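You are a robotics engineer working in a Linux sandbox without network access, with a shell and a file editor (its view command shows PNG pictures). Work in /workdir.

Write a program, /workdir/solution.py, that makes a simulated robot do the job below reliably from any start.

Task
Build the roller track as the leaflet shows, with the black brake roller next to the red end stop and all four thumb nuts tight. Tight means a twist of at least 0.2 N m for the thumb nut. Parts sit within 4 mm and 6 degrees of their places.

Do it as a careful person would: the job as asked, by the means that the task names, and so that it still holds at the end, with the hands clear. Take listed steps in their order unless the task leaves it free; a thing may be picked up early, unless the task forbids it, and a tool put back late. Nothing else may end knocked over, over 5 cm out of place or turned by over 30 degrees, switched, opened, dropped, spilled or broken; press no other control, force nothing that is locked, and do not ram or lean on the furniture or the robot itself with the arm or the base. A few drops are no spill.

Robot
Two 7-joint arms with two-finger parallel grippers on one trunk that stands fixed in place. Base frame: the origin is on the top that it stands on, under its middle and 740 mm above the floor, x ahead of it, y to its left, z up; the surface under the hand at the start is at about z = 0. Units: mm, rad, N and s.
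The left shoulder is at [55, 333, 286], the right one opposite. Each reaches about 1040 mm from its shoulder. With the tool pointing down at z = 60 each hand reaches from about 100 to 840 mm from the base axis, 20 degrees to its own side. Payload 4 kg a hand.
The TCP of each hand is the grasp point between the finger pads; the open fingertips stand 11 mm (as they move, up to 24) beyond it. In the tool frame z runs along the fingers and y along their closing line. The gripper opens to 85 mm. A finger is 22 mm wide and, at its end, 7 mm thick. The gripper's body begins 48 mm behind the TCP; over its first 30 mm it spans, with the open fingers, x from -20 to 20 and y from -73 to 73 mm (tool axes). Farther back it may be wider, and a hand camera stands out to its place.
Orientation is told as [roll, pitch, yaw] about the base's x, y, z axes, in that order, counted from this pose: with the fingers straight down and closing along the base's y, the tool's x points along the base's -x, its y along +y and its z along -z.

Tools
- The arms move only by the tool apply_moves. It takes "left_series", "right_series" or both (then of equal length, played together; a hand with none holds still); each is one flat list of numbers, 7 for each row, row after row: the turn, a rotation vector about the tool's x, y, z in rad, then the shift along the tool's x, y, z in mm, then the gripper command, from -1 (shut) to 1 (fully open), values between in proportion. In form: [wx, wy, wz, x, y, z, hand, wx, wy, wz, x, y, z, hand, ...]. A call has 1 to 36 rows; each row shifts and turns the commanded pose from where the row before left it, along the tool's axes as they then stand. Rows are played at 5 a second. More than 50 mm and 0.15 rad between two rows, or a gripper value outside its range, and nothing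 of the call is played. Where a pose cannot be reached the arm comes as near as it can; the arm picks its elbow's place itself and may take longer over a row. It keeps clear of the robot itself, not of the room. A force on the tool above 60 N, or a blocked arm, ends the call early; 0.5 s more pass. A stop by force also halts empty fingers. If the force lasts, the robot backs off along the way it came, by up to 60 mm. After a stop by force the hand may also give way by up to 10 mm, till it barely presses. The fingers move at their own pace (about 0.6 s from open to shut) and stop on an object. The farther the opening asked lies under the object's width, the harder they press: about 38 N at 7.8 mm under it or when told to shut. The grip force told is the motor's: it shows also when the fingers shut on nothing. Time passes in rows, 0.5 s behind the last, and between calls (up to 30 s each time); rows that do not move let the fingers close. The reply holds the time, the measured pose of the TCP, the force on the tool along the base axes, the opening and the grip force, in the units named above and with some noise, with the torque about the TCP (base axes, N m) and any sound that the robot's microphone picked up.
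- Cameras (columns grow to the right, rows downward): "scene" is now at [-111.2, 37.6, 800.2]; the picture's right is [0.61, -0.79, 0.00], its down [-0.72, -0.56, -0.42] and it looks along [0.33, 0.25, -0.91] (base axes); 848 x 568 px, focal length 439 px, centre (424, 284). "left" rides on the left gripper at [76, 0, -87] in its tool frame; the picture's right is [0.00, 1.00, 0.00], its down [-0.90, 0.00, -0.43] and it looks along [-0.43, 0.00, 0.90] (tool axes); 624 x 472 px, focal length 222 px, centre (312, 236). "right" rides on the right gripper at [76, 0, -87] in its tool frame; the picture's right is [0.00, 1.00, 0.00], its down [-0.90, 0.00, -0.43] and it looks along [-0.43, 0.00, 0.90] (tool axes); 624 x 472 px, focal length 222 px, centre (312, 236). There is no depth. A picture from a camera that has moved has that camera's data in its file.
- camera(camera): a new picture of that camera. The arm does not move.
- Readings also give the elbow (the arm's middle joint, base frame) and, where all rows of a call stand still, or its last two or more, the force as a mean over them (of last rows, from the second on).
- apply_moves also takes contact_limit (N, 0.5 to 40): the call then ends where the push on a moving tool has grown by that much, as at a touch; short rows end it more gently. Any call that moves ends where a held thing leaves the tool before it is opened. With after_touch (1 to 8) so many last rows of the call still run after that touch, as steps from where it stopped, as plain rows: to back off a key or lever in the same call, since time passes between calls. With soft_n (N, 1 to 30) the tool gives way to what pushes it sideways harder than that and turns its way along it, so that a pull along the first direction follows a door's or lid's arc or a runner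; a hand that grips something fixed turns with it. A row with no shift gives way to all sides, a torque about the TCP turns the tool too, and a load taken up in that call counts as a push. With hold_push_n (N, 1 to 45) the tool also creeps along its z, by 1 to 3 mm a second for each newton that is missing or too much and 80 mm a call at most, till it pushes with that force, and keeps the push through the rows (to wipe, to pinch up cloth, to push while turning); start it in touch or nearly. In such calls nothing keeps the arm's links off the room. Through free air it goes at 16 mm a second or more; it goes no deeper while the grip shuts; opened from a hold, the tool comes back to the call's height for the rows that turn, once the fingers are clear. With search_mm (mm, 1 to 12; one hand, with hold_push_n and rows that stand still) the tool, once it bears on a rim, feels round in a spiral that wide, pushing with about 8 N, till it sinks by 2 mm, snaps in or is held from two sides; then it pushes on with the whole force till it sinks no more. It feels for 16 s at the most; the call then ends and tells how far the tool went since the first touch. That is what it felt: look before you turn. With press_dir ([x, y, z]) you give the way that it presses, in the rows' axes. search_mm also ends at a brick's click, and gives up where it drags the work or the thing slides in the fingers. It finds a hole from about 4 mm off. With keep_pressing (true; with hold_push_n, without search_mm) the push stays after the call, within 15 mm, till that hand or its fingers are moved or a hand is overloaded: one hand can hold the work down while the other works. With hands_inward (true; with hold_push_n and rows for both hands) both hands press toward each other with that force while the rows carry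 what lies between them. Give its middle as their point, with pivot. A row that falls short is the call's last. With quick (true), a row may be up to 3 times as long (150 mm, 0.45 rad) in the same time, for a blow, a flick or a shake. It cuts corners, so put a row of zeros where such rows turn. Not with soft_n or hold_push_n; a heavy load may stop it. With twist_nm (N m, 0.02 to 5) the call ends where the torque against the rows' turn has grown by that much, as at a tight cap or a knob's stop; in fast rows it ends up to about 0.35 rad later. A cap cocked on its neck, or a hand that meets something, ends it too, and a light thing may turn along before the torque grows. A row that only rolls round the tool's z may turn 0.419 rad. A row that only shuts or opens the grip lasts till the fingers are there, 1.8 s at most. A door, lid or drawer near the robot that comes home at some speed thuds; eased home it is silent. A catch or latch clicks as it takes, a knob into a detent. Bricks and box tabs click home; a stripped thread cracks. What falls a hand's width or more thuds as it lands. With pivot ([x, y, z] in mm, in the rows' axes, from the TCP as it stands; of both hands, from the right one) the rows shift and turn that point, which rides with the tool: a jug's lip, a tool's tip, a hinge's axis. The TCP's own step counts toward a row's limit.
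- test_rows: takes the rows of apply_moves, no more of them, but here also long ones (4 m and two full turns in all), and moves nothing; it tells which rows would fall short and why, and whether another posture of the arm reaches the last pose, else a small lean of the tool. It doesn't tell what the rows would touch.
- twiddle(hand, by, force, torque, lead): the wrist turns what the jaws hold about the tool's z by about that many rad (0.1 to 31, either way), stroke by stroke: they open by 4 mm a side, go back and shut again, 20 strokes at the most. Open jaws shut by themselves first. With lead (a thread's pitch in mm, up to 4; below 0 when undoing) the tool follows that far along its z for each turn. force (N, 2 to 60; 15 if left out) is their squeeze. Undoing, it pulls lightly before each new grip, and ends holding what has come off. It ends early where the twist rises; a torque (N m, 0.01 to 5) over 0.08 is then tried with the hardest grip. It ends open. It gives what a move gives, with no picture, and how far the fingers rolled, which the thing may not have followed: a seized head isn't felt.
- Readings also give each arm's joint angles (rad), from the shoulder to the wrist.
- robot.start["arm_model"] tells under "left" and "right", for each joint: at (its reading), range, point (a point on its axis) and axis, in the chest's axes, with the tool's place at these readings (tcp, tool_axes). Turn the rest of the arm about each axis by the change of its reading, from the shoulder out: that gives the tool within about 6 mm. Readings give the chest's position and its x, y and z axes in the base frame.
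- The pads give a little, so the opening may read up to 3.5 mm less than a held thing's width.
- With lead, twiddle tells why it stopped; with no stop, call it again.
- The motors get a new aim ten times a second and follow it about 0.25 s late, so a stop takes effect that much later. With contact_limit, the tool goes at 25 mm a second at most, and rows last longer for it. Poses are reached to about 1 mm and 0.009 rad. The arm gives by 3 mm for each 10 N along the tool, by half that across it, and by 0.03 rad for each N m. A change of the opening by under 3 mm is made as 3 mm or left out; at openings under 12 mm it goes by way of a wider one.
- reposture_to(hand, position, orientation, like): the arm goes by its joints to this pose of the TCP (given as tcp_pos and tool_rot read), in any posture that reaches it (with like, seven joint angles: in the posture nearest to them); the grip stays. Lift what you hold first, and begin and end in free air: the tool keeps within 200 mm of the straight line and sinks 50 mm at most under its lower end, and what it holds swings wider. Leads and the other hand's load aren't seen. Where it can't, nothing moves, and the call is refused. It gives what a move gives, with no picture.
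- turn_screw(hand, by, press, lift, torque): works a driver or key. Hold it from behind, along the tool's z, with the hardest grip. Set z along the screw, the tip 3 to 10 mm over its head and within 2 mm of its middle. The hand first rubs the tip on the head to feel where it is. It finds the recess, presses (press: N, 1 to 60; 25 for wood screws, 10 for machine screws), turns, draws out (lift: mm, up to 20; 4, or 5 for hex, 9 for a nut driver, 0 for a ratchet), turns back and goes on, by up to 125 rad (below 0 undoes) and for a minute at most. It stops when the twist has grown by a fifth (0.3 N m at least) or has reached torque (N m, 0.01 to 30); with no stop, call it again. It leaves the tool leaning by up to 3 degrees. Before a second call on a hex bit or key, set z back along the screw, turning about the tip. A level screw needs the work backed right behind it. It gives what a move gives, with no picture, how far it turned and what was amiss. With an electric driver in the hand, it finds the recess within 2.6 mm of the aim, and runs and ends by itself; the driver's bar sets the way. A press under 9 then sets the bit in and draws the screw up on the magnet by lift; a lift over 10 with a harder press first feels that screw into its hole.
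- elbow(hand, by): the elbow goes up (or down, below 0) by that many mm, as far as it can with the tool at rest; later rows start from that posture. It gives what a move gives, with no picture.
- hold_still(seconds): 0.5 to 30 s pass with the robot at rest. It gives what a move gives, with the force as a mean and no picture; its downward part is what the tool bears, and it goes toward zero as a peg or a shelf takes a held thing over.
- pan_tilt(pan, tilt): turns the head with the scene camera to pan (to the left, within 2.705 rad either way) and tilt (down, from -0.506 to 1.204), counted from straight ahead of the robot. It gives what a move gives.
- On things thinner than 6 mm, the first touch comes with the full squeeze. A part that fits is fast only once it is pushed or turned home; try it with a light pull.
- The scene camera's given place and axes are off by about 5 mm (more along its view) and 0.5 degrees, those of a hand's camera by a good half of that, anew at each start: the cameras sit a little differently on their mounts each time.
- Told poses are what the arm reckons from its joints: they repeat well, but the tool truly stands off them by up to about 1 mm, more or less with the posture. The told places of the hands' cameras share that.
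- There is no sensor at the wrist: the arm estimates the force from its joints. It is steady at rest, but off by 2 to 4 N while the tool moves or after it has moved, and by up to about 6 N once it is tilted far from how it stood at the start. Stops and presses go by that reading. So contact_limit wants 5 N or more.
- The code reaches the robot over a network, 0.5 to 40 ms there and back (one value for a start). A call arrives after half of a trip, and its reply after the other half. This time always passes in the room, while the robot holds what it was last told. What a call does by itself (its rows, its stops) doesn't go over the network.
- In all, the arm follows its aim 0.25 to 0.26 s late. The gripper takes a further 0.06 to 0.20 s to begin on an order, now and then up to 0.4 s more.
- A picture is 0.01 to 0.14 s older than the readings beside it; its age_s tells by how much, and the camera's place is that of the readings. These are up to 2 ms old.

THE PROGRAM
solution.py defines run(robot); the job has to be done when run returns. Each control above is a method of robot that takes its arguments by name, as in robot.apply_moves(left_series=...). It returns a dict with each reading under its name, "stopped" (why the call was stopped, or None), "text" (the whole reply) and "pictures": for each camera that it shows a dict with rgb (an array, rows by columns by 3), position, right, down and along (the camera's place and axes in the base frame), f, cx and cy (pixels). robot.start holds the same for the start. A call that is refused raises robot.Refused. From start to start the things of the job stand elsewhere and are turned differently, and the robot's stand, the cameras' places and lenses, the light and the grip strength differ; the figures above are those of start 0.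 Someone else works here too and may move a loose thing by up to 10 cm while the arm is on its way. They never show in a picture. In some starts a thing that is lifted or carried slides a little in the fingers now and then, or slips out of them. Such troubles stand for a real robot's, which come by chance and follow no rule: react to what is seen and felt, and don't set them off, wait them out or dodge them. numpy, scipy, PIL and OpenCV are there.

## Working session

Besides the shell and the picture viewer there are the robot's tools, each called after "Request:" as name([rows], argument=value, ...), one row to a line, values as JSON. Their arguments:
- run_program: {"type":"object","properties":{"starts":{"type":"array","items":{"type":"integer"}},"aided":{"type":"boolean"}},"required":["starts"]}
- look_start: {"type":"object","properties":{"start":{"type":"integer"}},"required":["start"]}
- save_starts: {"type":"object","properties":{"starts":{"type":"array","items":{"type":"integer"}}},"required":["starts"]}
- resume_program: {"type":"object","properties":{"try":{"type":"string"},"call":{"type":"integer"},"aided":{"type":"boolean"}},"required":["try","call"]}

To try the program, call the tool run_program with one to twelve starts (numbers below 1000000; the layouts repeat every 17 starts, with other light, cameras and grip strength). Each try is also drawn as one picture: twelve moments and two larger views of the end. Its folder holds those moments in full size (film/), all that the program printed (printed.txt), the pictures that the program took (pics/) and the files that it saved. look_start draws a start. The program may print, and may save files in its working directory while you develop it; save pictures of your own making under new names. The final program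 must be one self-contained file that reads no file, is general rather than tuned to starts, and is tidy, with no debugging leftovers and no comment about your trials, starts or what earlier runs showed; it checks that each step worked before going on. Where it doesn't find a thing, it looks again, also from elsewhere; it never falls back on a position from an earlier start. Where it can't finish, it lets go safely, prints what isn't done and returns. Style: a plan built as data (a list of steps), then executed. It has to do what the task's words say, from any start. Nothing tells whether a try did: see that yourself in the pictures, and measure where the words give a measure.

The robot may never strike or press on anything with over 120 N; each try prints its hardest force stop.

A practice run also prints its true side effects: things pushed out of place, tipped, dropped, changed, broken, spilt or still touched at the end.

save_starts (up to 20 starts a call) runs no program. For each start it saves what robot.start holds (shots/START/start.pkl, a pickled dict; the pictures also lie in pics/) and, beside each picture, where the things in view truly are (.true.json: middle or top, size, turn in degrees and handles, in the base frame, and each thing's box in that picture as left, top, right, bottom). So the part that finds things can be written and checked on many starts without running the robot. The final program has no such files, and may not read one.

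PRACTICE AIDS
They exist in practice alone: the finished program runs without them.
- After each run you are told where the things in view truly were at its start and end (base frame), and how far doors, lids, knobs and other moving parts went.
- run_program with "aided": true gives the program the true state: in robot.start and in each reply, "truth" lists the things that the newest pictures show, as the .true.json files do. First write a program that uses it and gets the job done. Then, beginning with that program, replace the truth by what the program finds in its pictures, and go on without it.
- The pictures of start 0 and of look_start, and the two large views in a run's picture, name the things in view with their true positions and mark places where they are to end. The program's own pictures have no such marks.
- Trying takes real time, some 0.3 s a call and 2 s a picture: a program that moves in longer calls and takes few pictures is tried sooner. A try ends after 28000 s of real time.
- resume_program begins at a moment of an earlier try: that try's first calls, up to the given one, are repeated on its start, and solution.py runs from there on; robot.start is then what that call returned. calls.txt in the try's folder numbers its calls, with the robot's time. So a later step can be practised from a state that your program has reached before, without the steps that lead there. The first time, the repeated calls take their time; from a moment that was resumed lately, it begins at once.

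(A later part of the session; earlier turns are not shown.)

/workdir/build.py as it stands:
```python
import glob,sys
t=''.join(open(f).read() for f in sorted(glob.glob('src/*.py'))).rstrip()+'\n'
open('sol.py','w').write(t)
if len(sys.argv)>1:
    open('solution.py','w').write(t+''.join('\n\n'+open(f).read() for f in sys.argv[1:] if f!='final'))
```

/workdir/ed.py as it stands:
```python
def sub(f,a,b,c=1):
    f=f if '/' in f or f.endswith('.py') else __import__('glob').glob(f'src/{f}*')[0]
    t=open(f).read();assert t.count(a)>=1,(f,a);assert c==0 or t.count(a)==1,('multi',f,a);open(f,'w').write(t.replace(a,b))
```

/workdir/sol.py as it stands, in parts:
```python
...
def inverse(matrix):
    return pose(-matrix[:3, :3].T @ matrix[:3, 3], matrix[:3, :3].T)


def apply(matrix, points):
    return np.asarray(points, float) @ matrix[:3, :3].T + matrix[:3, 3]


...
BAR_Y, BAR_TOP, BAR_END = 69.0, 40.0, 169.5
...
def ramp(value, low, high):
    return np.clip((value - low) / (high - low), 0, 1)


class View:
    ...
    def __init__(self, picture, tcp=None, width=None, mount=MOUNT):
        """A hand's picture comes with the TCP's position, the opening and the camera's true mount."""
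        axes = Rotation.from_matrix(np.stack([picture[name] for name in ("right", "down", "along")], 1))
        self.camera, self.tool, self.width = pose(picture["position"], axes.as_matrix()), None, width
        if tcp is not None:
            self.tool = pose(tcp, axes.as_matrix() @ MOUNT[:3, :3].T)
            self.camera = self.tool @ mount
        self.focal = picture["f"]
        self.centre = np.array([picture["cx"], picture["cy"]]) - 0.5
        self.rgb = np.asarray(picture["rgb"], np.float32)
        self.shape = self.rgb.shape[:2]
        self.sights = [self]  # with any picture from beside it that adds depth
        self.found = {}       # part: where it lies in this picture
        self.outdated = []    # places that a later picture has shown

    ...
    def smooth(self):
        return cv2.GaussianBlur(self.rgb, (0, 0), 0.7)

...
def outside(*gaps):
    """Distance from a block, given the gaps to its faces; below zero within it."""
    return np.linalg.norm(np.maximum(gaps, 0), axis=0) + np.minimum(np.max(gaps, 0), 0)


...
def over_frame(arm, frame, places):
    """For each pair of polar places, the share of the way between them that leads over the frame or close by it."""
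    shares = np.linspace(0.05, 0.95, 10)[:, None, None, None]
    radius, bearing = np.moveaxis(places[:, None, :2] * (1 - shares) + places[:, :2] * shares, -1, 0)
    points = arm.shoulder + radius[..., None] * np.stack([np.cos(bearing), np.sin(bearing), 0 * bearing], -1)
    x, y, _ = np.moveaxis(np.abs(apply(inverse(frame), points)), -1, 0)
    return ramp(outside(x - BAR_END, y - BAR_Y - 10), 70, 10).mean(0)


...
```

Request:
run_program(starts=[80,81,82,83,84,85,86,87,88,89,90,91], aided=true)

```text
start 80: the simulator could not run this start; take another

start 81: the simulator could not run this start; take another

start 82: the program ran to its end; ended at 1120 s after 578 calls; force stops 0; side effects: none; picture: runs/060_start82/film.png
truly, at the start (base frame, mm): track roller middle [117.0, 216.0, 22.0], turned 102.0 degrees; track roller middle [126.0, 174.0, 22.0], turned 102.0 degrees; track roller middle [144.0, 90.0, 22.0], turned 102.0 degrees; track roller middle [153.0, 48.0, 22.0], turned 102.0 degrees; brake roller middle [133.0, 138.0, 22.0], turned 102.0 degrees; end stop middle [653.0, -329.0, 26.0], turned -40.0 degrees; guide rail middle [339.0, -387.0, 16.0], turned 28.0 degrees; guide rail middle [521.0, -323.0, 16.0], turned 45.0 degrees; thumb nut middle [566.0, -449.0, 8.0], turned 157.0 degrees; thumb nut middle [401.0, -558.0, 8.0], turned 169.0 degrees; thumb nut middle [499.0, -440.0, 8.0], turned 15.0 degrees; thumb nut middle [680.0, -424.0, 8.0], turned -176.0 degrees; leaflet middle [523.0, 67.0, 133.0], turned -45.0 degrees; peel bar middle [601.0, -594.0, 14.0], turned -45.0 degrees; roll guide middle [643.0, -523.0, 27.0], turned -45.0 degrees; roll guide middle [679.0, -559.0, 27.0], turned -45.0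 degrees
truly, at the end (base frame, mm): track roller middle [326.0, -176.0, 30.0], turned 135.0 degrees; track roller middle [289.0, -142.0, 30.0], turned 135.0 degrees; track roller middle [254.0, -106.0, 30.0], turned 135.0 degrees; track roller middle [219.0, -70.0, 30.0], turned 135.0 degrees; brake roller middle [360.0, -212.0, 30.0], turned 135.0 degrees; end stop middle [389.0, -241.0, 40.0], turned -45.0 degrees; guide rail middle [260.0, -207.0, 56.0], turned -45.0 degrees; guide rail middle [357.0, -111.0, 56.0], turned -45.0 degrees; thumb nut middle [248.0, -4.0, 56.0], turned 175.0 degrees; thumb nut middle [463.0, -219.0, 56.0], turned 67.0 degrees; thumb nut middle [152.0, -100.0, 56.0], turned -8.0 degrees; thumb nut middle [367.0, -315.0, 56.0], turned 88.0 degrees
fit thumb nut 3: the thumb nut is not in its seat
fit thumb nut 4: the thumb nut is not in the fingers as it should be
The track is built.

start 83: the program ran to its end; ended at 941 s after 490 calls; force stops 0; side effects: none; picture: runs/060_start83/film.png
truly, at the start (base frame, mm): track roller middle [107.0, 209.0, 22.0], turned 136.0 degrees; track roller middle [138.0, 179.0, 22.0], turned 136.0 degrees; track roller middle [200.0, 119.0, 22.0], turned 136.0 degrees; track roller middle [231.0, 89.0, 22.0], turned 136.0 degrees; brake roller middle [165.0, 153.0, 22.0], turned 136.0 degrees; end stop middle [733.0, -306.0, 26.0], turned -6.0 degrees; guide rail middle [370.0, -397.0, 16.0], turned -140.0 degrees; guide rail middle [565.0, -322.0, 16.0], turned 45.0 degrees; thumb nut middle [347.0, -503.0, 8.0], turned -36.0 degrees; thumb nut middle [523.0, -599.0, 8.0], turned 96.0 degrees; thumb nut middle [525.0, -467.0, 8.0], turned 140.0 degrees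; thumb nut middle [649.0, -364.0, 8.0], turned -166.0 degrees; leaflet middle [515.0, 77.0, 133.0], turned -45.0 degrees; peel bar middle [601.0, -594.0, 14.0], turned -45.0 degrees; roll guide middle [643.0, -523.0, 27.0], turned -45.0 degrees; roll guide middle [679.0, -559.0, 27.0], turned -45.0 degrees
truly, at the end (base frame, mm): track roller middle [324.0, -177.0, 30.0], turned -45.0 degrees; track roller middle [290.0, -141.0, 30.0], turned -45.0 degrees; track roller middle [255.0, -106.0, 30.0], turned 135.0 degrees; track roller middle [219.0, -71.0, 30.0], turned 135.0 degrees; brake roller middle [361.0, -212.0, 30.0], turned 135.0 degrees; end stop middle [389.0, -241.0, 40.0], turned -45.0 degrees; guide rail middle [260.0, -207.0, 56.0], turned 135.0 degrees; guide rail middle [356.0, -112.0, 56.0], turned 135.0 degrees; thumb nut middle [367.0, -315.0, 56.0], turned -84.0 degrees; thumb nut middle [248.0, -4.0, 56.0], turned 138.0 degrees; thumb nut middle [152.0, -100.0, 56.0], turned 117.0 degrees; thumb nut middle [463.0, -218.0, 56.0], turned 173.0 degrees
The track is built.

start 84: the program ran to its end; ended at 976 s after 488 calls; force stops 0; side effects: none; picture: runs/060_start84/film.png
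truly, at the start (base frame, mm): track roller middle [440.0, 378.0, 22.0], turned 70.0 degrees; track roller middle [425.0, 338.0, 22.0], turned 70.0 degrees; track roller middle [396.0, 257.0, 22.0], turned 70.0 degrees; track roller middle [381.0, 217.0, 22.0], turned 70.0 degrees; brake roller middle [412.0, 303.0, 22.0], turned 70.0 degrees; end stop middle [542.0, -380.0, 26.0], turned -85.0 degrees; guide rail middle [302.0, -225.0, 16.0], turned -174.0 degrees; guide rail middle [387.0, -293.0, 16.0], turned -1.0 degrees; thumb nut middle [158.0, -363.0, 8.0], turned -101.0 degrees; thumb nut middle [207.0, -460.0, 8.0], turned 120.0 degrees; thumb nut middle [213.0, -396.0, 8.0], turned 89.0 degrees; thumb nut middle [388.0, -413.0, 8.0], turned 38.0 degrees; roller rest middle [411.0, 300.0, 6.0], turned -110.0 degrees; leaflet middle [611.0, -45.0, 133.0], turned -89.0 degrees; network card middle [380.0, -550.0, 26.0], turned -90.0 degrees; roll guide middle [285.0, -525.0, 27.0], turned -90.0 degrees
truly, at the end (base frame, mm): track roller middle [306.0, -54.0, 30.0], turned 90.0 degrees; track roller middle [305.0, -5.0, 30.0], turned 90.0 degrees; track roller middle [305.0, 45.0, 30.0], turned 90.0 degrees; track roller middle [305.0, 95.0, 30.0], turned 90.0 degrees; brake roller middle [304.0, -105.0, 30.0], turned 90.0 degrees; end stop middle [305.0, -145.0, 40.0], turned -90.0 degrees; guide rail middle [236.0, -29.0, 56.0], turned -90.0 degrees; guide rail middle [373.0, -31.0, 56.0], turned -90.0 degrees; thumb nut middle [373.0, -182.0, 56.0], turned -173.0 degrees; thumb nut middle [373.0, 122.0, 56.0], turned 39.0 degrees; thumb nut middle [237.0, -182.0, 56.0], turned 52.0 degrees; thumb nut middle [237.0, 122.0, 56.0], turned 76.0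 degrees; yellow route label middle [266.0, 656.0, 75.0], turned -90.0 degrees; label dispenser middle [301.0, 778.0, 38.0], turned -90.0 degrees; narrow label roll middle [405.0, -705.0, 37.0], turned 0.0 degrees; print head middle [305.0, -705.0, 19.0], turned -90.0 degrees
fit thumb nut 4: stopped in row 9 (left hand): the held thing left the tool; the commanded pose is now the measured one
The track is built.

start 85: the program did not end by itself; ended at 457 s after 265 calls; force stops 0; side effects: track nut2 is still touched; picture: runs/060_start85/film.png
truly, at the start (base frame, mm): track roller middle [188.0, 785.0, 22.0], turned 118.0 degrees; track roller middle [208.0, 747.0, 22.0], turned 118.0 degrees; track roller middle [248.0, 670.0, 22.0], turned 118.0 degrees; track roller middle [268.0, 632.0, 22.0], turned 118.0 degrees; brake roller middle [226.0, 713.0, 22.0], turned 118.0 degrees; end stop middle [462.0, 21.0, 26.0], turned -160.0 degrees; guide rail middle [445.0, 307.0, 16.0], turned 95.0 degrees; guide rail middle [203.0, 133.0, 16.0], turned -15.0 degrees; thumb nut middle [210.0, -33.0, 8.0], turned 0.0 degrees; thumb nut middle [98.0, 32.0, 8.0], turned 36.0 degrees; thumb nut middle [200.0, 41.0, 8.0], turned -43.0 degrees; thumb nut middle [347.0, 27.0, 8.0], turned 11.0 degrees; network card middle [380.0, -150.0, 26.0], turned -90.0 degrees; roll guide middle [285.0, -125.0, 27.0], turned -90.0 degrees; roll guide middle [285.0, -175.0, 27.0], turned -90.0 degrees; peel bar middle [205.0, -145.0, 14.0], turned -90.0 degrees
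truly, at the end (base frame, mm): track roller middle [304.0, 395.0, 30.0], turned 90.0 degrees; track roller middle [304.0, 345.0, 30.0], turned 90.0 degrees; track roller middle [305.0, 445.0, 30.0], turned 90.0 degrees; brake roller middle [306.0, 294.0, 30.0], turned 90.0 degrees; end stop middle [305.0, 255.0, 40.0], turned -90.0 degrees; guide rail middle [236.0, 369.0, 56.0], turned 90.0 degrees; guide rail middle [374.0, 369.0, 56.0], turned -90.0 degrees; thumb nut middle [210.0, -33.0, 8.0], turned 0.0 degrees; thumb nut middle [98.0, 32.0, 8.0], turned 36.0 degrees; thumb nut middle [201.0, 41.0, 8.0], turned -43.0 degrees; roll guide middle [285.0, -125.0, 27.0], turned -90.0 degrees; peel bar middle [205.0, -145.0, 14.0], turned -90.0 degrees; roll guide middle [285.0, -175.0, 27.0], turned -90.0 degrees; network card middle [380.0, -150.0, 26.0], turned -90.0 degrees; spare printer cover middle [375.0, -745.0, 32.0], turned -90.0 degrees; battery pack middle [225.0, -780.0, 28.0], turned -90.0 degrees
fit thumb nut 1: stopped in row 21 (left hand): the held thing left the tool; the commanded pose is now the measured one

start 86: the program ran to its end; ended at 967 s after 492 calls; force stops 0; side effects: none; picture: runs/060_start86/film.png
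truly, at the start (base frame, mm): track roller middle [195.0, 293.0, 22.0], turned 128.0 degrees; track roller middle [222.0, 259.0, 22.0], turned 128.0 degrees; track roller middle [275.0, 191.0, 22.0], turned 128.0 degrees; track roller middle [301.0, 157.0, 22.0], turned 128.0 degrees; brake roller middle [245.0, 229.0, 22.0], turned 128.0 degrees; end stop middle [390.0, -455.0, 26.0], turned -90.0 degrees; guide rail middle [340.0, -345.0, 16.0], turned 0.0 degrees; guide rail middle [361.0, -405.0, 16.0], turned 5.0 degrees; thumb nut middle [281.0, -558.0, 8.0], turned -59.0 degrees; thumb nut middle [271.0, -484.0, 8.0], turned 89.0 degrees; thumb nut middle [224.0, -502.0, 8.0], turned -28.0 degrees; leaflet middle [581.0, -93.0, 133.0], turned -99.0 degrees; network card middle [380.0, -650.0, 26.0], turned -90.0 degrees; roll guide middle [285.0, -625.0, 27.0], turned -90.0 degrees; roll guide middle [285.0, -675.0, 27.0], turned -90.0 degrees
truly, at the end (base frame, mm): track roller middle [304.0, -104.0, 30.0], turned 90.0 degrees; track roller middle [305.0, -154.0, 30.0], turned 90.0 degrees; track roller middle [305.0, -54.0, 30.0], turned 90.0 degrees; track roller middle [306.0, -5.0, 30.0], turned 90.0 degrees; brake roller middle [305.0, -205.0, 30.0], turned 90.0 degrees; end stop middle [304.0, -244.0, 40.0], turned -90.0 degrees; guide rail middle [237.0, -129.0, 56.0], turned 90.0 degrees; guide rail middle [373.0, -129.0, 56.0], turned 90.0 degrees; thumb nut middle [373.0, -282.0, 56.0], turned -173.0 degrees; thumb nut middle [237.0, 22.0, 56.0], turned -27.0 degrees; thumb nut middle [373.0, 22.0, 56.0], turned -30.0 degrees; thumb nut middle [237.0, -282.0, 56.0], turned -76.0 degrees; purple route label middle [266.0, 617.0, 75.0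], turned -90.0 degrees; yellow route label middle [266.0, 556.0, 75.0], turned -90.0 degrees; label dispenser middle [301.0, 678.0, 38.0], turned -90.0 degrees; platen roller middle [229.0, -802.0, 17.0], turned 0.0 degrees
The track is built.

start 87: the program ran to its end; ended at 1264 s after 624 calls; force stops 0; side effects: none; picture: runs/060_start87/film.png
truly, at the start (base frame, mm): track roller middle [286.0, 671.0, 22.0], turned 116.0 degrees; track roller middle [305.0, 633.0, 22.0], turned 116.0 degrees; track roller middle [342.0, 555.0, 22.0], turned 116.0 degrees; track roller middle [361.0, 516.0, 22.0], turned 116.0 degrees; brake roller middle [321.0, 599.0, 22.0], turned 116.0 degrees; end stop middle [430.0, -91.0, 26.0], turned -87.0 degrees; guide rail middle [328.0, 53.0, 16.0], turned 4.0 degrees; guide rail middle [340.0, 3.0, 16.0], turned 0.0 degrees; thumb nut middle [32.0, 107.0, 8.0], turned -178.0 degrees; thumb nut middle [98.0, -152.0, 8.0], turned -50.0 degrees; thumb nut middle [305.0, -68.0, 8.0], turned 62.0 degrees; thumb nut middle [224.0, -142.0, 8.0], turned -173.0 degrees; leaflet middle [576.0, 383.0, 133.0], turned -86.0 degrees; roller rest middle [322.0, 596.0, 6.0], turned -64.0 degrees; roll guide middle [285.0, -225.0, 27.0], turned -90.0 degrees; network card middle [380.0, -250.0, 26.0], turned -90.0 degrees
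truly, at the end (base frame, mm): track roller middle [304.0, 295.0, 30.0], turned 90.0 degrees; track roller middle [305.0, 245.0, 30.0], turned 90.0 degrees; track roller middle [306.0, 396.0, 30.0], turned 90.0 degrees; track roller middle [305.0, 346.0, 30.0], turned 90.0 degrees; brake roller middle [304.0, 195.0, 30.0], turned 90.0 degrees; end stop middle [304.0, 155.0, 40.0], turned -90.0 degrees; guide rail middle [237.0, 271.0, 56.0], turned -90.0 degrees; guide rail middle [373.0, 271.0, 56.0], turned 90.0 degrees; thumb nut middle [237.0, 118.0, 56.0], turned 129.0 degrees; thumb nut middle [373.0, 118.0, 56.0], turned -38.0 degrees; thumb nut middle [237.0, 422.0, 56.0], turned -43.0 degrees; thumb nut middle [373.0, 422.0, 56.0], turned 172.0 degrees; spare printer base middle [301.0, -620.0, 28.0], turned -90.0 degrees; bearing clip middle [215.0, -765.0, 9.0], turned -90.0 degrees; spare printer cover middle [375.0, -845.0, 32.0], turned -90.0 degrees; bearing clip middle [215.0, -820.0, 9.0], turned -90.0 degrees
fit guide rail 1: the fingers did not get the guide rail
fit guide rail 1: stopped in row 5 (left hand): the held thing left the tool; the commanded pose is now the measured one
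fit guide rail 1: stopped in row 9 (left hand): the held thing left the tool; the commanded pose is now the measured one
fit thumb nut 3: stopped in row 8 (left hand): the held thing left the tool; the commanded pose is now the measured one
The track is built.

start 88: the simulator could not run this start; take another

start 89: the program ran to its end; ended at 973 s after 482 calls; force stops 0; side effects: none; picture: runs/060_start89/film.png
truly, at the start (base frame, mm): track roller middle [383.0, 825.0, 22.0], turned 75.0 degrees; track roller middle [372.0, 784.0, 22.0], turned 75.0 degrees; track roller middle [350.0, 701.0, 22.0], turned 75.0 degrees; track roller middle [339.0, 659.0, 22.0], turned 75.0 degrees; brake roller middle [362.0, 747.0, 22.0], turned 75.0 degrees; end stop middle [425.0, 29.0, 26.0], turned -71.0 degrees; guide rail middle [299.0, 215.0, 16.0], turned 175.0 degrees; guide rail middle [353.0, 132.0, 16.0], turned -176.0 degrees; thumb nut middle [87.0, 140.0, 8.0], turned -157.0 degrees; thumb nut middle [143.0, 128.0, 8.0], turned 90.0 degrees; thumb nut middle [239.0, 21.0, 8.0], turned 146.0 degrees; thumb nut middle [297.0, 15.0, 8.0], turned 113.0 degrees; network card middle [380.0, -100.0, 26.0], turned -90.0 degrees; roll guide middle [285.0, -75.0, 27.0], turned -90.0 degrees; roll guide middle [285.0, -125.0, 27.0], turned -90.0 degrees; leaflet middle [558.0, 487.0, 133.0], turned -89.0 degrees
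truly, at the end (base frame, mm): track roller middle [306.0, 396.0, 30.0], turned 90.0 degrees; track roller middle [306.0, 445.0, 30.0], turned 90.0 degrees; track roller middle [305.0, 496.0, 30.0], turned 90.0 degrees; track roller middle [305.0, 546.0, 30.0], turned 90.0 degrees; brake roller middle [305.0, 345.0, 30.0], turned -90.0 degrees; end stop middle [305.0, 305.0, 40.0], turned -90.0 degrees; guide rail middle [236.0, 421.0, 56.0], turned -90.0 degrees; guide rail middle [372.0, 420.0, 56.0], turned -90.0 degrees; thumb nut middle [373.0, 268.0, 56.0], turned 116.0 degrees; thumb nut middle [237.0, 268.0, 56.0], turned 48.0 degrees; thumb nut middle [373.0, 572.0, 56.0], turned -164.0 degrees; thumb nut middle [237.0, 572.0, 56.0], turned -175.0 degrees; spare printer cover middle [375.0, -695.0, 32.0], turned -90.0 degrees; battery pack middle [225.0, -730.0, 28.0], turned -90.0 degrees; bearing clip middle [215.0, -670.0, 9.0], turned -90.0 degrees; bearing clip middle [215.0, -615.0, 9.0], turned -90.0 degrees
The track is built.

start 90: the program ran to its end; ended at 1221 s after 568 calls; force stops 0; side effects: none; picture: runs/060_start90/film.png
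truly, at the start (base frame, mm): track roller middle [143.0, 811.0, 22.0], turned 127.0 degrees; track roller middle [169.0, 776.0, 22.0], turned 127.0 degrees; track roller middle [221.0, 707.0, 22.0], turned 127.0 degrees; track roller middle [247.0, 673.0, 22.0], turned 127.0 degrees; brake roller middle [192.0, 746.0, 22.0], turned 127.0 degrees; end stop middle [338.0, 37.0, 26.0], turned -172.0 degrees; guide rail middle [328.0, 205.0, 16.0], turned -1.0 degrees; guide rail middle [307.0, 152.0, 16.0], turned -1.0 degrees; thumb nut middle [98.0, 63.0, 8.0], turned -175.0 degrees; thumb nut middle [168.0, 86.0, 8.0], turned -2.0 degrees; thumb nut middle [286.0, 53.0, 8.0], turned 86.0 degrees; thumb nut middle [288.0, 5.0, 8.0], turned 83.0 degrees; leaflet middle [501.0, 471.0, 133.0], turned -86.0 degrees; network card middle [330.0, -100.0, 26.0], turned -90.0 degrees; roll guide middle [235.0, -75.0, 27.0], turned -90.0 degrees; roll guide middle [235.0, -125.0, 27.0], turned -90.0 degrees
truly, at the end (base frame, mm): track roller middle [255.0, 396.0, 30.0], turned 90.0 degrees; track roller middle [255.0, 546.0, 30.0], turned 90.0 degrees; track roller middle [255.0, 445.0, 30.0], turned 90.0 degrees; track roller middle [255.0, 495.0, 30.0], turned 90.0 degrees; brake roller middle [254.0, 344.0, 30.0], turned 90.0 degrees; end stop middle [256.0, 305.0, 40.0], turned -90.0 degrees; guide rail middle [187.0, 421.0, 56.0], turned 90.0 degrees; guide rail middle [323.0, 420.0, 56.0], turned 90.0 degrees; thumb nut middle [323.0, 268.0, 56.0], turned 97.0 degrees; thumb nut middle [187.0, 268.0, 56.0], turned -63.0 degrees; thumb nut middle [187.0, 572.0, 56.0], turned 136.0 degrees; thumb nut middle [323.0, 572.0, 56.0], turned 76.0 degrees; battery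 pack middle [175.0, -730.0, 28.0], turned -90.0 degrees; bearing clip middle [165.0, -670.0, 9.0], turned -90.0 degrees; bearing clip middle [165.0, -615.0, 9.0], turned -90.0 degrees; spare printer cover middle [325.0, -695.0, 32.0], turned -90.0 degrees
The track is built.

start 91: the program ran to its end; ended at 1126 s after 557 calls; force stops 0; side effects: none; picture: runs/060_start91/film.png
truly, at the start (base frame, mm): track roller middle [240.0, 901.0, 22.0], turned 81.0 degrees; track roller middle [233.0, 859.0, 22.0], turned 81.0 degrees; track roller middle [220.0, 774.0, 22.0], turned 81.0 degrees; track roller middle [213.0, 731.0, 22.0], turned 81.0 degrees; brake roller middle [227.0, 822.0, 22.0], turned 81.0 degrees; end stop middle [384.0, 104.0, 26.0], turned 79.0 degrees; guide rail middle [408.0, 255.0, 16.0], turned 0.0 degrees; guide rail middle [438.0, 205.0, 16.0], turned -2.0 degrees; thumb nut middle [74.0, 159.0, 8.0], turned 175.0 degrees; thumb nut middle [185.0, 48.0, 8.0], turned 174.0 degrees; thumb nut middle [131.0, 236.0, 8.0], turned 111.0 degrees; thumb nut middle [244.0, 84.0, 8.0], turned 75.0 degrees; network card middle [380.0, -50.0, 26.0], turned -90.0 degrees; roll guide middle [285.0, -25.0, 27.0], turned -90.0 degrees; roll guide middle [285.0, -75.0, 27.0], turned -90.0 degrees; roller rest middle [227.0, 819.0, 6.0], turned -99.0 degrees
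truly, at the end (base frame, mm): track roller middle [304.0, 445.0, 30.0], turned 90.0 degrees; track roller middle [305.0, 496.0, 30.0], turned 90.0 degrees; track roller middle [304.0, 545.0, 30.0], turned 90.0 degrees; track roller middle [306.0, 596.0, 30.0], turned 90.0 degrees; brake roller middle [304.0, 395.0, 30.0], turned 90.0 degrees; end stop middle [305.0, 355.0, 40.0], turned 90.0 degrees; guide rail middle [374.0, 469.0, 56.0], turned -90.0 degrees; guide rail middle [236.0, 470.0, 56.0], turned 90.0 degrees; thumb nut middle [237.0, 318.0, 56.0], turned 135.0 degrees; thumb nut middle [373.0, 622.0, 56.0], turned 154.0 degrees; thumb nut middle [373.0, 318.0, 56.0], turned 21.0 degrees; thumb nut middle [237.0, 622.0, 56.0], turned 119.0 degrees; battery pack middle [225.0, -680.0, 28.0], turned -90.0 degrees; spare printer cover middle [375.0, -645.0, 32.0], turned -90.0 degrees; bearing clip middle [215.0, -620.0, 9.0], turned -90.0 degrees; bearing clip middle [215.0, -565.0, 9.0], turned -90.0 degrees
The track is built.
```

```bash
cd /workdir; ls runs/060_start85 | grep -v "^c0"; tail -25 runs/060_start85/log.txt | cut -c1-260; echo; cat runs/060_start85/printed.txt; tail -5 runs/060_start85/calls.txt; ls -la --time-style=full-iso runs/060_start85/log.txt runs/060_start85/film.png runs/060_start85/s00.pkl; for s in 82 83 84 86 87 89 90 91; do tail -1 runs/060_start$s/log.txt; done
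```

```text
calls.txt
film
film.png
log.txt
pics
printed.txt
s00.pkl
s01.pkl
s02.pkl
s03.pkl
s04.pkl
s05.pkl
s06.pkl
s07.pkl
s08.pkl
s09.pkl
s10.pkl
s11.pkl
s12.pkl
solution.py
   [251 apply l 1 t=436.4]  [236.9 522.1  76.4] w 35.8 0.1 F [0.4 0.  0.1] Tz 0.01 q [-1.2  0.4 -0.4  0.3] 
   [252 apply l 2 t=437.5]  [236.9 521.2 111.7] w 35.8 0.1 F [ 0.8 -0.2 -0.3] Tz -0.15 q [-1.3  0.3 -0.6  0.4] 
   [253 pic left]
   seated tighten thumb nut 1 [ 0.7  0.1 -5.7 -0.   0.  -0. ] err [ 0.4 -0.   0.3]
== 12 fit thumb nut 2 call 253 t=437.5 cpu=107
   find thumb nut  .
   find thumb nut  .
   find thumb nut  .
   find thumb nut  .
   find thumb nut  .
   find thumb nut 0.54 FALLEN90 [ 101.8   32.6   13.3 -142.7   -0. ] err [3.8 0.6 5.3]; 0.51 [200.4  40.6   8.    0.1   0. ] err [ 0.4 -0.4 -0. ] .
   choose  left -0.90 [200.4  40.6   8.   90.1   0. ] lean -0.0 off 0 relay False sweep False
   [255 apply l 15 t=446.2]  [197.3  39.5 107.9] w 35.8 0.1 F [1.2 0.1 1. ] Tz -0.04 q [ 0.5  0.5 -0.9 -0.2] 
   [256 pic left]
   [257 apply l 4 t=448.0]  [307.9  39.4 122.9] w 35.8 0.1 F [0.  0.2 0.3] Tz -0.07 q [ 0.2  0.6 -0.9  0.1] 
   [258 pic left]
   [259 apply l 4 t=449.7]  [197.3  40.5 108.3] w 35.8 0.0 F [1.4 0.2 1. ] Tz -0.08 q [ 0.5  0.5 -0.9 -0.2] 
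   find thumb nut 0.86 [209.3 -33.6   8.1  -0.2  -0. ] err [-0.7 -0.6  0.1]; 0.85 [200.1  40.3   8.1  -0.4  -0. ] err [ 0.1 -0.7  0.1]; 0.84 [97.2 32.2  8.   0.2  0. ] err [-0.8  0.2  0. ] .
   choose  left -2.16 [200.1  40.3   8.1  89.6  -0. ] lean -0.0 off 0 relay False sweep False
   [261 apply l 2 t=452.2]  [196.9  39.8  51.1] w 35.8 0.1 F [ 1.1 -0.6  0.6] Tz 0.0 q [ 0.6  0.6 -0.7 -0.4] 
   [262 apply l 3 t=453.5]  [201.2  40.7  51.9] w 35.8 0.0 F [ 0.8 -0.5  0.5] Tz 0.08 q [ 0.6  0.6 -0.7 -0.4] 
   [263 apply l 5 t=455.2] {'contact_limit': 12} [200.7  40.9  27.7] w 35.8 0.1 F [ 0.8 -0.4  0.9] Tz 0.09 q [ 0.7  0.7 -0.6 -0.5] 
   [264 apply l 1 t=456.3]  [200.8  40.9  27.9] w 27.2 31.8 F [ 0.9 -0.4  0.9] Tz 0.07 q [ 0.7  0.7 -0.6 -0.5] 
   [265 pic left]
   measure_load [ 0.2  0.2 19.9  0.1  0.3  0. ] change [ 0.4 -0.   0.3]  err [-0.5 -0.3  0. ]

fit thumb nut 1: stopped in row 21 (left hand): the held thing left the tool; the commanded pose is now the measured one
261 452.2 s apply_moves
262 453.5 s apply_moves
263 455.2 s apply_moves
264 456.3 s apply_moves
265 456.5 s camera
-rw-r--r-- 1 agent agent 1277064 1970-01-01 00:00:00.000000000 +0000 runs/060_start85/film.png
-rw-r--r-- 1 agent agent   35087 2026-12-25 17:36:44.198704629 +0000 runs/060_start85/log.txt
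-rw-r--r-- 1 agent agent  550949 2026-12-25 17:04:02.008945033 +0000 runs/060_start85/s00.pkl
END 578 1120.2 MB 576
END 490 941.4 MB 523
END 488 976.1 MB 497
END 492 967.0 MB 481
END 624 1264.0 MB 482
END 482 972.9 MB 535
END 568 1221.1 MB 481
END 557 1125.5 MB 487
```

View /workdir/runs/060_start85/film.png

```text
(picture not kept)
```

```bash
cd /workdir && grep "^==" runs/060_start85/log.txt; grep -h "^== 18" runs/060_*/log.txt runs/05[23]*/log.txt | awk '{printf "%s ",$NF}'; echo; sed -n '/^== 10/,/^== 11/p' runs/060_start85/log.txt | cut -c1-200 | head -60; ls -la --time-style=full-iso runs/060_start85/c02[0-9][0-9].pkl runs/060_start85/s1*.pkl | awk '{print $7,$9}' | sort | tail -20; cat mock.py | head -40
```

```text
== 0 find the frame call 0 t=0 cpu=0
== 1 measure the frame call 0 t=0 cpu=1
== 2 fit track roller 1 call 18 t=35.6 cpu=5
== 3 fit track roller 2 call 35 t=59.9 cpu=7
== 4 fit track roller 3 call 51 t=76.8 cpu=8
== 5 fit track roller 4 call 70 t=101.9 cpu=92
== 6 fit the brake roller call 91 t=133.9 cpu=93
== 7 fit the end stop call 108 t=158.3 cpu=94
== 8 fit guide rail 1 call 126 t=182.8 cpu=95
== 9 fit guide rail 2 call 149 t=221.5 cpu=96
== 10 fit thumb nut 1 call 170 t=255.7 cpu=98
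== 11 tighten thumb nut 1 call 206 t=309.2 cpu=106
== 12 fit thumb nut 2 call 253 t=437.5 cpu=107
cpu=146 cpu=111 cpu=122 cpu=110 cpu=138 cpu=112 cpu=114 cpu=112 cpu=18 cpu=17 cpu=21 cpu=16 cpu=16 cpu=18 cpu=25 cpu=18 cpu=20 cpu=18 cpu=20 cpu=16 cpu=22 cpu=19 cpu=20 cpu=19 
== 10 fit thumb nut 1 call 170 t=255.7 cpu=98
   find thumb nut  .
   find thumb nut  .
   find thumb nut  .
   find thumb nut 0.84 [346.6  26.    8.    0.2  -0. ] err [-0.4 -1.   0. ]; 0.76 [199.8  40.4   8.   -0.    0. ] err [-0.2 -0.6 -0. ]; 0.74 [209.1 -33.4   8.   -0.1   0. ] err [-0.9 -0.4 -0. ] .
   choose  left -1.55 [ 346.6   26.     8.  -179.8    0. ] lean -0.0 off 0 relay False sweep False
   [172 apply l 15 t=259.9]  [346.5  24.1 104.8] w 36.5 0.0 F [ 0.5  0.4 -0.4] Tz 0.02 q [ 0.3  0.7 -0.7 -1.4] 
   [173 pic left]
   find thumb nut 0.73 [346.8  26.1   8.   -0.   -0. ] err [-0.2 -0.9  0. ]; 0.52 [98.7 32.8  8.   0.1  0. ] err [ 0.7  0.8 -0. ]; 0.51 [200.4  40.6   8.    0.1   0. ] err [ 0.4 -0.4 -0. ] .
   choose  left -1.46 [346.8  26.1   8.  180.    0. ] lean -0.0 off 0 relay False sweep False
   [175 apply l 2 t=261.8]  [346.7  25.7  48.2] w 36.5 0.0 F [ 0.6 -0.9  0.4] Tz -0.01 q [ 0.4  0.7 -0.6 -1.4] 
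   [176 apply l 5 t=264.0] {'contact_limit': 12} [346.3  25.9  27.8] w 36.5 0.1 F [-0.4 -0.7  0.1] Tz 0.13 q [ 0.4  0.8 -0.6 -1.5] 
   [177 apply l 1 t=265.1]  [346.3  25.9  27.9] w 25.9 31.7 F [-0.3 -0.7  0.1] Tz 0.16 q [ 0.4  0.8 -0.6 -1.5] 
   [178 pic left]
   measure_load [-0.8  0.1 19.8  0.  -0.  -0. ] change [ 1.2  0.1 -0. ]  err [-0.4 -0.1 -0.9]
   [179 apply l 29 t=270.3]  [409.8 606.  112.9] w 0.0 24.2 F [ 0.2 -1.5  0.3] Tz -0.1 q [-0.9  0.6 -0.3 -1.4] stopped in row 21 (left hand): the held thing left the tool; the commanded pose is now th
PRINT fit thumb nut 1: stopped in row 21 (left hand): the held thing left the tool; the commanded pose is now the measured one
   [180 apply l 1 t=271.6]  [409.5 606.2 112.8] w 33.9 0.1 F [ 0.3 -1.3  0.2] Tz -0.09 q [-0.9  0.6 -0.3 -1.4] 
   [181 apply l 2 t=272.8]  [409.2 605.8 148.2] w 33.9 0.0 F [-0.5 -0.4  0.4] Tz -0.04 q [-0.9  0.5 -0.3 -1.4] 
   [182 pic left]
   find thumb nut 0.50 FALLEN90 [445.3 548.4  13.3 -52.   -0. ] err [-0.7  2.4  5.3] .
   choose  FALLEN90 left 2.80 [445.3 548.4  13.3 -52.   -0. ] lean 0.3 off 5 relay True sweep False
   [184 apply l 23 t=282.2]  [448.6 543.2 108.5] w 40.0 0.1 F [-0.1 -1.1 -0.5] Tz -0.11 q [-0.8  0.8 -0.8  0.5] 
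   [185 pic left]
   [186 apply l 4 t=284.0]  [360.8 476.  123.2] w 40.0 0.0 F [ 0.7 -1.5 -0.2] Tz -0.01 q [-0.8  0.6 -0.9  0.4] 
   [187 pic left]
   [188 apply l 4 t=285.7]  [448.9 544.3 107.7] w 40.0 0.1 F [ 1.8 -1.5 -0.9] Tz 0.01 q [-0.8  0.8 -0.8  0.5] 
   find thumb nut 0.86 [446.2 545.9   7.9  -0.2  -0. ] err [ 0.2 -0.1 -0.1] .
   choose  left -2.09 [446.2 545.9   7.9 112.3  -0. ] lean -0.0 off 0 relay False sweep False
   [190 apply l 5 t=289.0]  [446.3 545.6 109. ] w 35.8 0.1 F [ 0.7 -2.   0.4] Tz -0.02 q [-1.1  0.8 -1.   1. ] 
   [191 pic left]
   [192 apply l 4 t=290.8]  [343.6 503.4 124. ] w 35.8 0.0 F [ 1.4 -0.8 -0.1] Tz -0.04 q [-1.3  0.6 -1.1  0.9] 
   [193 pic left]
   [194 apply l 4 t=292.8]  [446.6 545.6 108.5] w 35.8 0.1 F [-0.2 -0.4  0.2] Tz 0.05 q [-1.1  0.8 -1.   1. ] 
   find thumb nut 0.84 [446.2 546.4   8.   -0.2  -0. ] err [ 0.2  0.4 -0. ] .
   choose  left -2.05 [446.2 546.4   8.  112.3  -0. ] lean -0.0 off 0 relay False sweep False
   [196 apply l 2 t=296.3]  [446.2 546.5  51.6] w 35.8 0.1 F [ 1.  -0.5 -0.7] Tz 0.07 q [-1.1  0.9 -0.9  0.9] 
   [197 apply l 5 t=298.0] {'contact_limit': 12} [445.9 546.3  27.8] w 35.8 0.0 F [ 0.7 -1.4  0.8] Tz 0.16 q [-1.1  0.9 -0.9  0.9] 
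   [198 apply l 1 t=299.3]  [445.9 546.4  28.2] w 26.9 32.0 F [ 0.6 -1.3  0.9] Tz 0.16 q [-1.1  0.9 -0.9  0.9] 
   [199 pic left]
   measure_load [-0.2  0.1 20.2  0.   0.4 -0. ] change [ 0.3 -0.   0.4]  err [-0.2  0.6 -0. ]
   [200 apply l 15 t=303.4]  [237.3 544.2 114. ] w 26.9 32.1 F [ 0.3 -0.4  0.2] Tz -0.03 q [-1.8  0.7 -1.3  1.5] 
   [201 pic left]
   measure_load [-0.3  0.2 20.3  0.1  6.7 -0. ] change [ 0.1 -0.1  6.3]  err [ 0.1  0.4 -0.3]
   seat_in [0. 0. 0. 0. 0. 0.]
   [202 apply l 1 t=304.6]  [237.3 522.1  96.7] w 26.9 32.1 F [ 0.3 -0.2 -0.2] Tz -0.02 q [-1.7  0.6 -1.2  1.3] 
   [203 apply l 4 t=306.1] {'contact_limit': 12} [237.2 521.9  82. ] w 26.9 31.7 F [ 0.  -2.1  7. ] Tz 0.03 q [-1.6  0.7 -1.2  1.3] 
   [204 apply l 1 t=307.6]  [237.2 521.9  81.9] w 35.8 0.1 F [ 1.3 -0.5  0.3] Tz 0.05 q [-1.6  0.7 -1.2  1.3] 
   [205 apply l 2 t=309.2]  [237.5 522.1 115.7] w 35.8 0.1 F [ 0.7 -0.3  0.7] Tz -0.1 q [-1.8  0.6 -1.3  1.4] 
   [206 pic left]
   seated fit thumb nut 1 [ 0.1 -0.5 -0.5  0.  -0.1 -0. ] err [-0.1  0.6 -0.5]
== 11 tighten thumb nut 1 call 206 t=309.2 cpu=106
17:30:23.604144283 runs/060_start85/s10.pkl
17:31:53.406525480 runs/060_start85/c0201.pkl
17:32:04.571267415 runs/060_start85/c0206.pkl
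17:32:04.628056972 runs/060_start85/s11.pkl
17:36:10.111334900 runs/060_start85/c0253.pkl
17:36:10.166210316 runs/060_start85/s12.pkl
17:36:26.512056172 runs/060_start85/c0256.pkl
17:36:29.967215546 runs/060_start85/c0258.pkl
17:36:44.174018069 runs/060_start85/c0265.pkl
from dv import *
import sys
LAY=L('lay.pkl')
class Mock:
    class Refused(Exception): pass
    def __init__(s,n):
        s.start=L(f'shots/{n}/start.pkl');s.r=dict(s.start);s.rows=0;s.job=None;s.gap=99;s.top=0;s.ex=defaultdict(lambda:np.zeros(3,int))
        s.T={h:pose(s.r[h+'_tcp_pos'],Rotation.from_euler('xyz',s.r[h+'_tool_rot']).as_matrix()@TOOL_DOWN) for h in HANDS}
    def test_rows(s,**k): return {'text':'ok'}
    def apply_moves(s,**k):
        for a in s.job.arms:
            h=a.name
            if h+'_series' in k:
                q=list(s.r[h+'_joint angles']);sp=a.polar_now()[3]
                for r in np.reshape(k[h+'_series'],(-1,7)):
                    assert np.linalg.norm(r[3:6])<=50 and (np.linalg.norm(r[:3])<=.15 or (np.linalg.norm(r[[0,1,3,4,5]])<1e-3 and abs(r[2])<=.419)),r
                    s.T[h]=s.T[h]@nudge(np.r_[r[3:6],r[:3]]);s.rows+=1;s.high=max(getattr(s,'high',0),s.T[h][2,3])
                    sp+=wrap(a.polar(s.T[h][None])[0,3]-sp);assert 0<sp<6.29,sp
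                    s.gap=min(s.gap,s.job.room.clearance(s.T[h][None],a.spheres)[0])
                    if a.load:
                        s.top=max(s.top,s.T[h][2,3]*(a.load[0] is NUT));p=np.abs(apply(inverse(s.job.frame),s.T[h][:3,3]))
                        if s.T[h][2,3]>100 and 'hov' not in s.__dict__: s.ex[a.load[0].name[-3:]]+=[1,outside(p[0]-BAR_END,p[1]-79)<30,outside(p[0]-BAR_END,p[1]-79)<0]
                q[6]=a.side*(np.pi-sp);s.r[h+'_joint angles']=q
                s.r[h+'_tcp_pos']=s.T[h][:3,3];s.r[h+'_tool_rot']=Rotation.from_matrix(s.T[h][:3,:3]@TOOL_DOWN).as_euler('xyz')
        return {**{k:v for k,v in s.r.items() if k.startswith(HANDS)},'stopped':None,'text':''}
for n in map(int,sys.argv[1:]) if len(sys.argv)>1 else range(17):
    t0=time.time();r=Mock(n);J=Job(r);r.job=J;J.survey(None);o=[]
    try:
        tops=apply(J.frame,np.vstack(FRAME_TOPS))
        for arm in reversed(J.arms):
            J.use(arm);c=[]
            for spin in sorted((0.9,2.4,3.9,5.4),reverse=bool(arm.polar_now()[3]>np.pi)):
                cost,tool=J.viewpoint(arm,tops,150,(spin-.3,spin,spin+.3));c.append(f'{arm.sees(tool[None],tops)[0]*100:.0f}'+('!' if cost>=7 else ''))
                if cost<7: J.travel(arm,tool)
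            o.append('cal'+arm.name[0]+'/'.join(c))
        things={p:[flat_pose(*x['centre'],np.radians(x['yaw'])+(np.pi/2 if p in(ROLLER,BRAKE,STOP) else 0)) for x in LAY[n%17]['things'] if x['name']==p.name] for p in (ROLLER,BRAKE,STOP,RAIL,NUT)}
        for st in PLAN:
            if st.action=='fit':
                p=st.part;goal=J.frame@flat_pose(*st.seat)
                while things[p]:
```

```bash
cd /workdir && for s in 82 83 84 85 86 87 89 90 91; do echo "start $s: $(grep '^==' runs/060_start$s/log.txt | awk '{sub("cpu=","",$NF); printf "%s ",$NF}')"; ls -la --time-style=+%M:%S runs/060_start$s/s[01]?.pkl | awk '{printf "%s ",$6}'; echo; done; uptime; free -m; dmesg 2>/dev/null | tail -5
```

```text
start 82: 0 1 4 5 6 89 89 90 91 93 95 96 96 97 104 120 120 146 146 
03:34 03:35 04:36 05:22 06:18 24:46 25:35 26:22 27:09 28:19 29:20 30:19 34:40 35:26 41:27 43:43 49:05 52:23 56:26 
start 83: 0 1 4 5 7 93 94 95 96 98 100 101 101 102 109 109 110 110 111 
03:32 03:33 04:36 05:19 05:55 24:46 25:44 26:26 27:18 28:43 29:42 30:38 34:56 35:49 41:44 42:20 47:38 48:22 52:50 
start 84: 0 1 5 6 7 103 104 105 106 107 110 111 111 112 119 120 120 121 122 
04:37 04:38 05:45 06:21 06:50 25:35 26:17 26:54 27:51 29:23 30:34 31:21 35:03 35:48 41:43 42:19 47:31 48:44 52:54 
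start 85: 0 1 5 7 8 92 93 94 95 96 98 106 107 
04:02 04:02 05:09 05:56 06:33 25:09 26:13 27:00 27:51 29:15 30:23 32:04 36:10 
start 86: 0 1 5 6 91 92 93 93 95 96 98 99 99 100 107 108 108 109 110 
04:37 04:39 05:46 06:21 24:47 25:49 26:35 27:16 28:01 29:02 30:01 31:02 34:34 35:15 40:57 41:47 46:36 47:33 52:02 
start 87: 0 1 5 6 88 89 91 91 93 105 113 117 124 125 125 129 130 137 138 
04:37 04:39 05:40 06:20 24:46 25:32 26:22 26:57 27:40 30:38 33:44 35:12 43:16 43:58 47:55 49:11 53:09 54:10 59:06 
start 89: 0 1 5 6 8 93 94 95 96 97 99 101 101 102 109 110 110 111 112 
04:01 04:02 05:15 05:52 06:31 25:01 25:43 26:31 27:16 28:27 29:41 30:32 34:14 35:01 41:08 41:53 47:12 47:55 52:48 
start 90: 0 1 4 6 7 94 95 96 98 99 101 103 103 104 111 111 112 113 114 
03:34 03:35 04:43 05:34 06:15 24:46 25:37 26:26 27:15 28:27 29:46 30:41 34:48 35:46 41:31 42:04 53:11 53:49 59:43 
start 91: 0 1 4 6 7 8 94 95 96 97 99 101 101 102 109 109 110 111 112 
03:59 03:59 05:03 05:40 06:15 06:54 25:38 26:22 27:06 28:08 29:26 30:09 33:48 34:33 40:30 41:30 50:59 51:36 54:57 
 18:02:49 up 14:29,  0 users,  load average: 0.12, 0.35, 2.40
               total        used        free      shared  buff/cache   available
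Mem:            3984         374        3494          13         351        3610
Swap:              0           0           0
```

Request:
resume_program(try="060_start85", call=253, aided=true)

```text
start 85: the program ran to its end; ended at 469 s after 24 calls; force stops 0; side effects: none; picture: runs/061_start85/film.png
truly, at the start (base frame, mm): track roller middle [188.0, 785.0, 22.0], turned 118.0 degrees; track roller middle [208.0, 747.0, 22.0], turned 118.0 degrees; track roller middle [248.0, 670.0, 22.0], turned 118.0 degrees; track roller middle [268.0, 632.0, 22.0], turned 118.0 degrees; brake roller middle [226.0, 713.0, 22.0], turned 118.0 degrees; end stop middle [462.0, 21.0, 26.0], turned -160.0 degrees; guide rail middle [445.0, 307.0, 16.0], turned 95.0 degrees; guide rail middle [203.0, 133.0, 16.0], turned -15.0 degrees; thumb nut middle [210.0, -33.0, 8.0], turned 0.0 degrees; thumb nut middle [98.0, 32.0, 8.0], turned 36.0 degrees; thumb nut middle [200.0, 41.0, 8.0], turned -43.0 degrees; thumb nut middle [347.0, 27.0, 8.0], turned 11.0 degrees; network card middle [380.0, -150.0, 26.0], turned -90.0 degrees; roll guide middle [285.0, -125.0, 27.0], turned -90.0 degrees; roll guide middle [285.0, -175.0, 27.0], turned -90.0 degrees; peel bar middle [205.0, -145.0, 14.0], turned -90.0 degrees
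truly, at the end (base frame, mm): track roller middle [304.0, 395.0, 30.0], turned 90.0 degrees; track roller middle [304.0, 345.0, 30.0], turned 90.0 degrees; track roller middle [305.0, 445.0, 30.0], turned 90.0 degrees; track roller middle [305.0, 495.0, 30.0], turned 90.0 degrees; brake roller middle [306.0, 294.0, 30.0], turned 90.0 degrees; end stop middle [305.0, 255.0, 40.0], turned -90.0 degrees; guide rail middle [236.0, 369.0, 56.0], turned 90.0 degrees; guide rail middle [374.0, 369.0, 56.0], turned -90.0 degrees; thumb nut middle [210.0, -33.0, 8.0], turned 0.0 degrees; thumb nut middle [98.0, 32.0, 8.0], turned 36.0 degrees; thumb nut middle [373.0, 522.0, 62.0], turned 47.0 degrees; thumb nut middle [237.0, 522.0, 56.0], turned 50.0 degrees; roller rest middle [227.0, 710.0, 6.0], turned -62.0 degrees; leaflet middle [619.0, 390.0, 133.0], turned -90.0 degrees; spare printer cover middle [375.0, -745.0, 32.0], turned -90.0 degrees; battery pack middle [225.0, -780.0, 28.0], turned -90.0 degrees
cpu 6.23069515
```

```bash
cd /workdir && python3 - <<'EOF'
from ed import sub
sub('50','''    shares = np.linspace(0.05, 0.95, 10)[:, None, None, None]
    radius, bearing = np.moveaxis(places[:, None, :2] * (1 - shares) + places[:, :2] * shares, -1, 0)
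    points = arm.shoulder + radius[..., None] * np.stack([np.cos(bearing), np.sin(bearing), 0 * bearing], -1)
    x, y, _ = np.moveaxis(np.abs(apply(inverse(frame), points)), -1, 0)
    return ramp(outside(x - BAR_END, y - BAR_Y - 10), 70, 10).mean(0)
''','''    over = 0.0
    for share in np.linspace(0.05, 0.95, 10):
        radius, bearing = np.moveaxis(places[:, None, :2] * (1 - share) + places[:, :2] * share, -1, 0)
        points = arm.shoulder + radius[..., None] * np.stack([np.cos(bearing), np.sin(bearing), 0 * bearing], -1)
        x, y, _ = np.moveaxis(np.abs(apply(inverse(frame), points)), -1, 0)
        over += ramp(outside(x - BAR_END, y - BAR_Y - 10), 70, 10) / 10
    return over
''')
sub('20','''        self.rgb = np.asarray(picture["rgb"], np.float32)
''','''        self.rgb = np.asarray(picture["rgb"])
''')
sub('20','cv2.GaussianBlur(self.rgb, (0, 0), 0.7)','cv2.GaussianBlur(self.rgb.astype(np.float32), (0, 0), 0.7)')
EOF
python3 build.py; grep -n "\.rgb" sol.py; for r in 82 83 84 86 87 89 90 91; do python3 t9.py runs/060_start$r 2>&1 | tail -1; done; cat t9.py | head -20; /usr/bin/time -v python3 mock.py 0 5 2>&1 | grep -i "maximum res\|^[0-9]" | cut -c1-200
```

```text
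287:        self.rgb = np.asarray(picture["rgb"])
288:        self.shape = self.rgb.shape[:2]
317:        return cv2.GaussianBlur(self.rgb.astype(np.float32), (0, 0), 0.7)
ValueError: invalid literal for int() with base 10: 'runs/060_start82'
ValueError: invalid literal for int() with base 10: 'runs/060_start83'
ValueError: invalid literal for int() with base 10: 'runs/060_start84'
ValueError: invalid literal for int() with base 10: 'runs/060_start86'
ValueError: invalid literal for int() with base 10: 'runs/060_start87'
ValueError: invalid literal for int() with base 10: 'runs/060_start89'
ValueError: invalid literal for int() with base 10: 'runs/060_start90'
ValueError: invalid literal for int() with base 10: 'runs/060_start91'
from dv import *
import re,sys
# true turn of each nut between its fitting and the end of its tightening
for run in sorted(glob.glob(f'runs/{int(sys.argv[1]):03d}_*')):
    P={int(f[-8:-4]):f for f in glob.glob(run+'/c[0-9]*.pkl')};out=[]
    calls=[L(run+f'/s{k:02d}.pkl')['call'] for k in range(10,19)];F=L(run+'/s10.pkl')['frame']
    lines=open(run+'/log.txt').read()
    for i in range(4):
        a,b=calls[2*i+1],calls[2*i+2];ys=[]
        for n in sorted(P):
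            if a<=n<=b:
                x=[x for x in L(P[n])['truth'] if x['name']=='thumb nut' and np.hypot(*(apply(inverse(F),x['centre'])[:2]-STUDS[i]))<4]
                if x: ys.append((x[0]['yaw'],x[0]['centre'][2]))
        out.append('z%.0f->%.0f turn %.2f'%(ys[0][1],ys[-1][1],36+np.radians((ys[0][0]-ys[-1][0]-np.degrees(36))%360)))
    print(run[5:],' | '.join(out))
```

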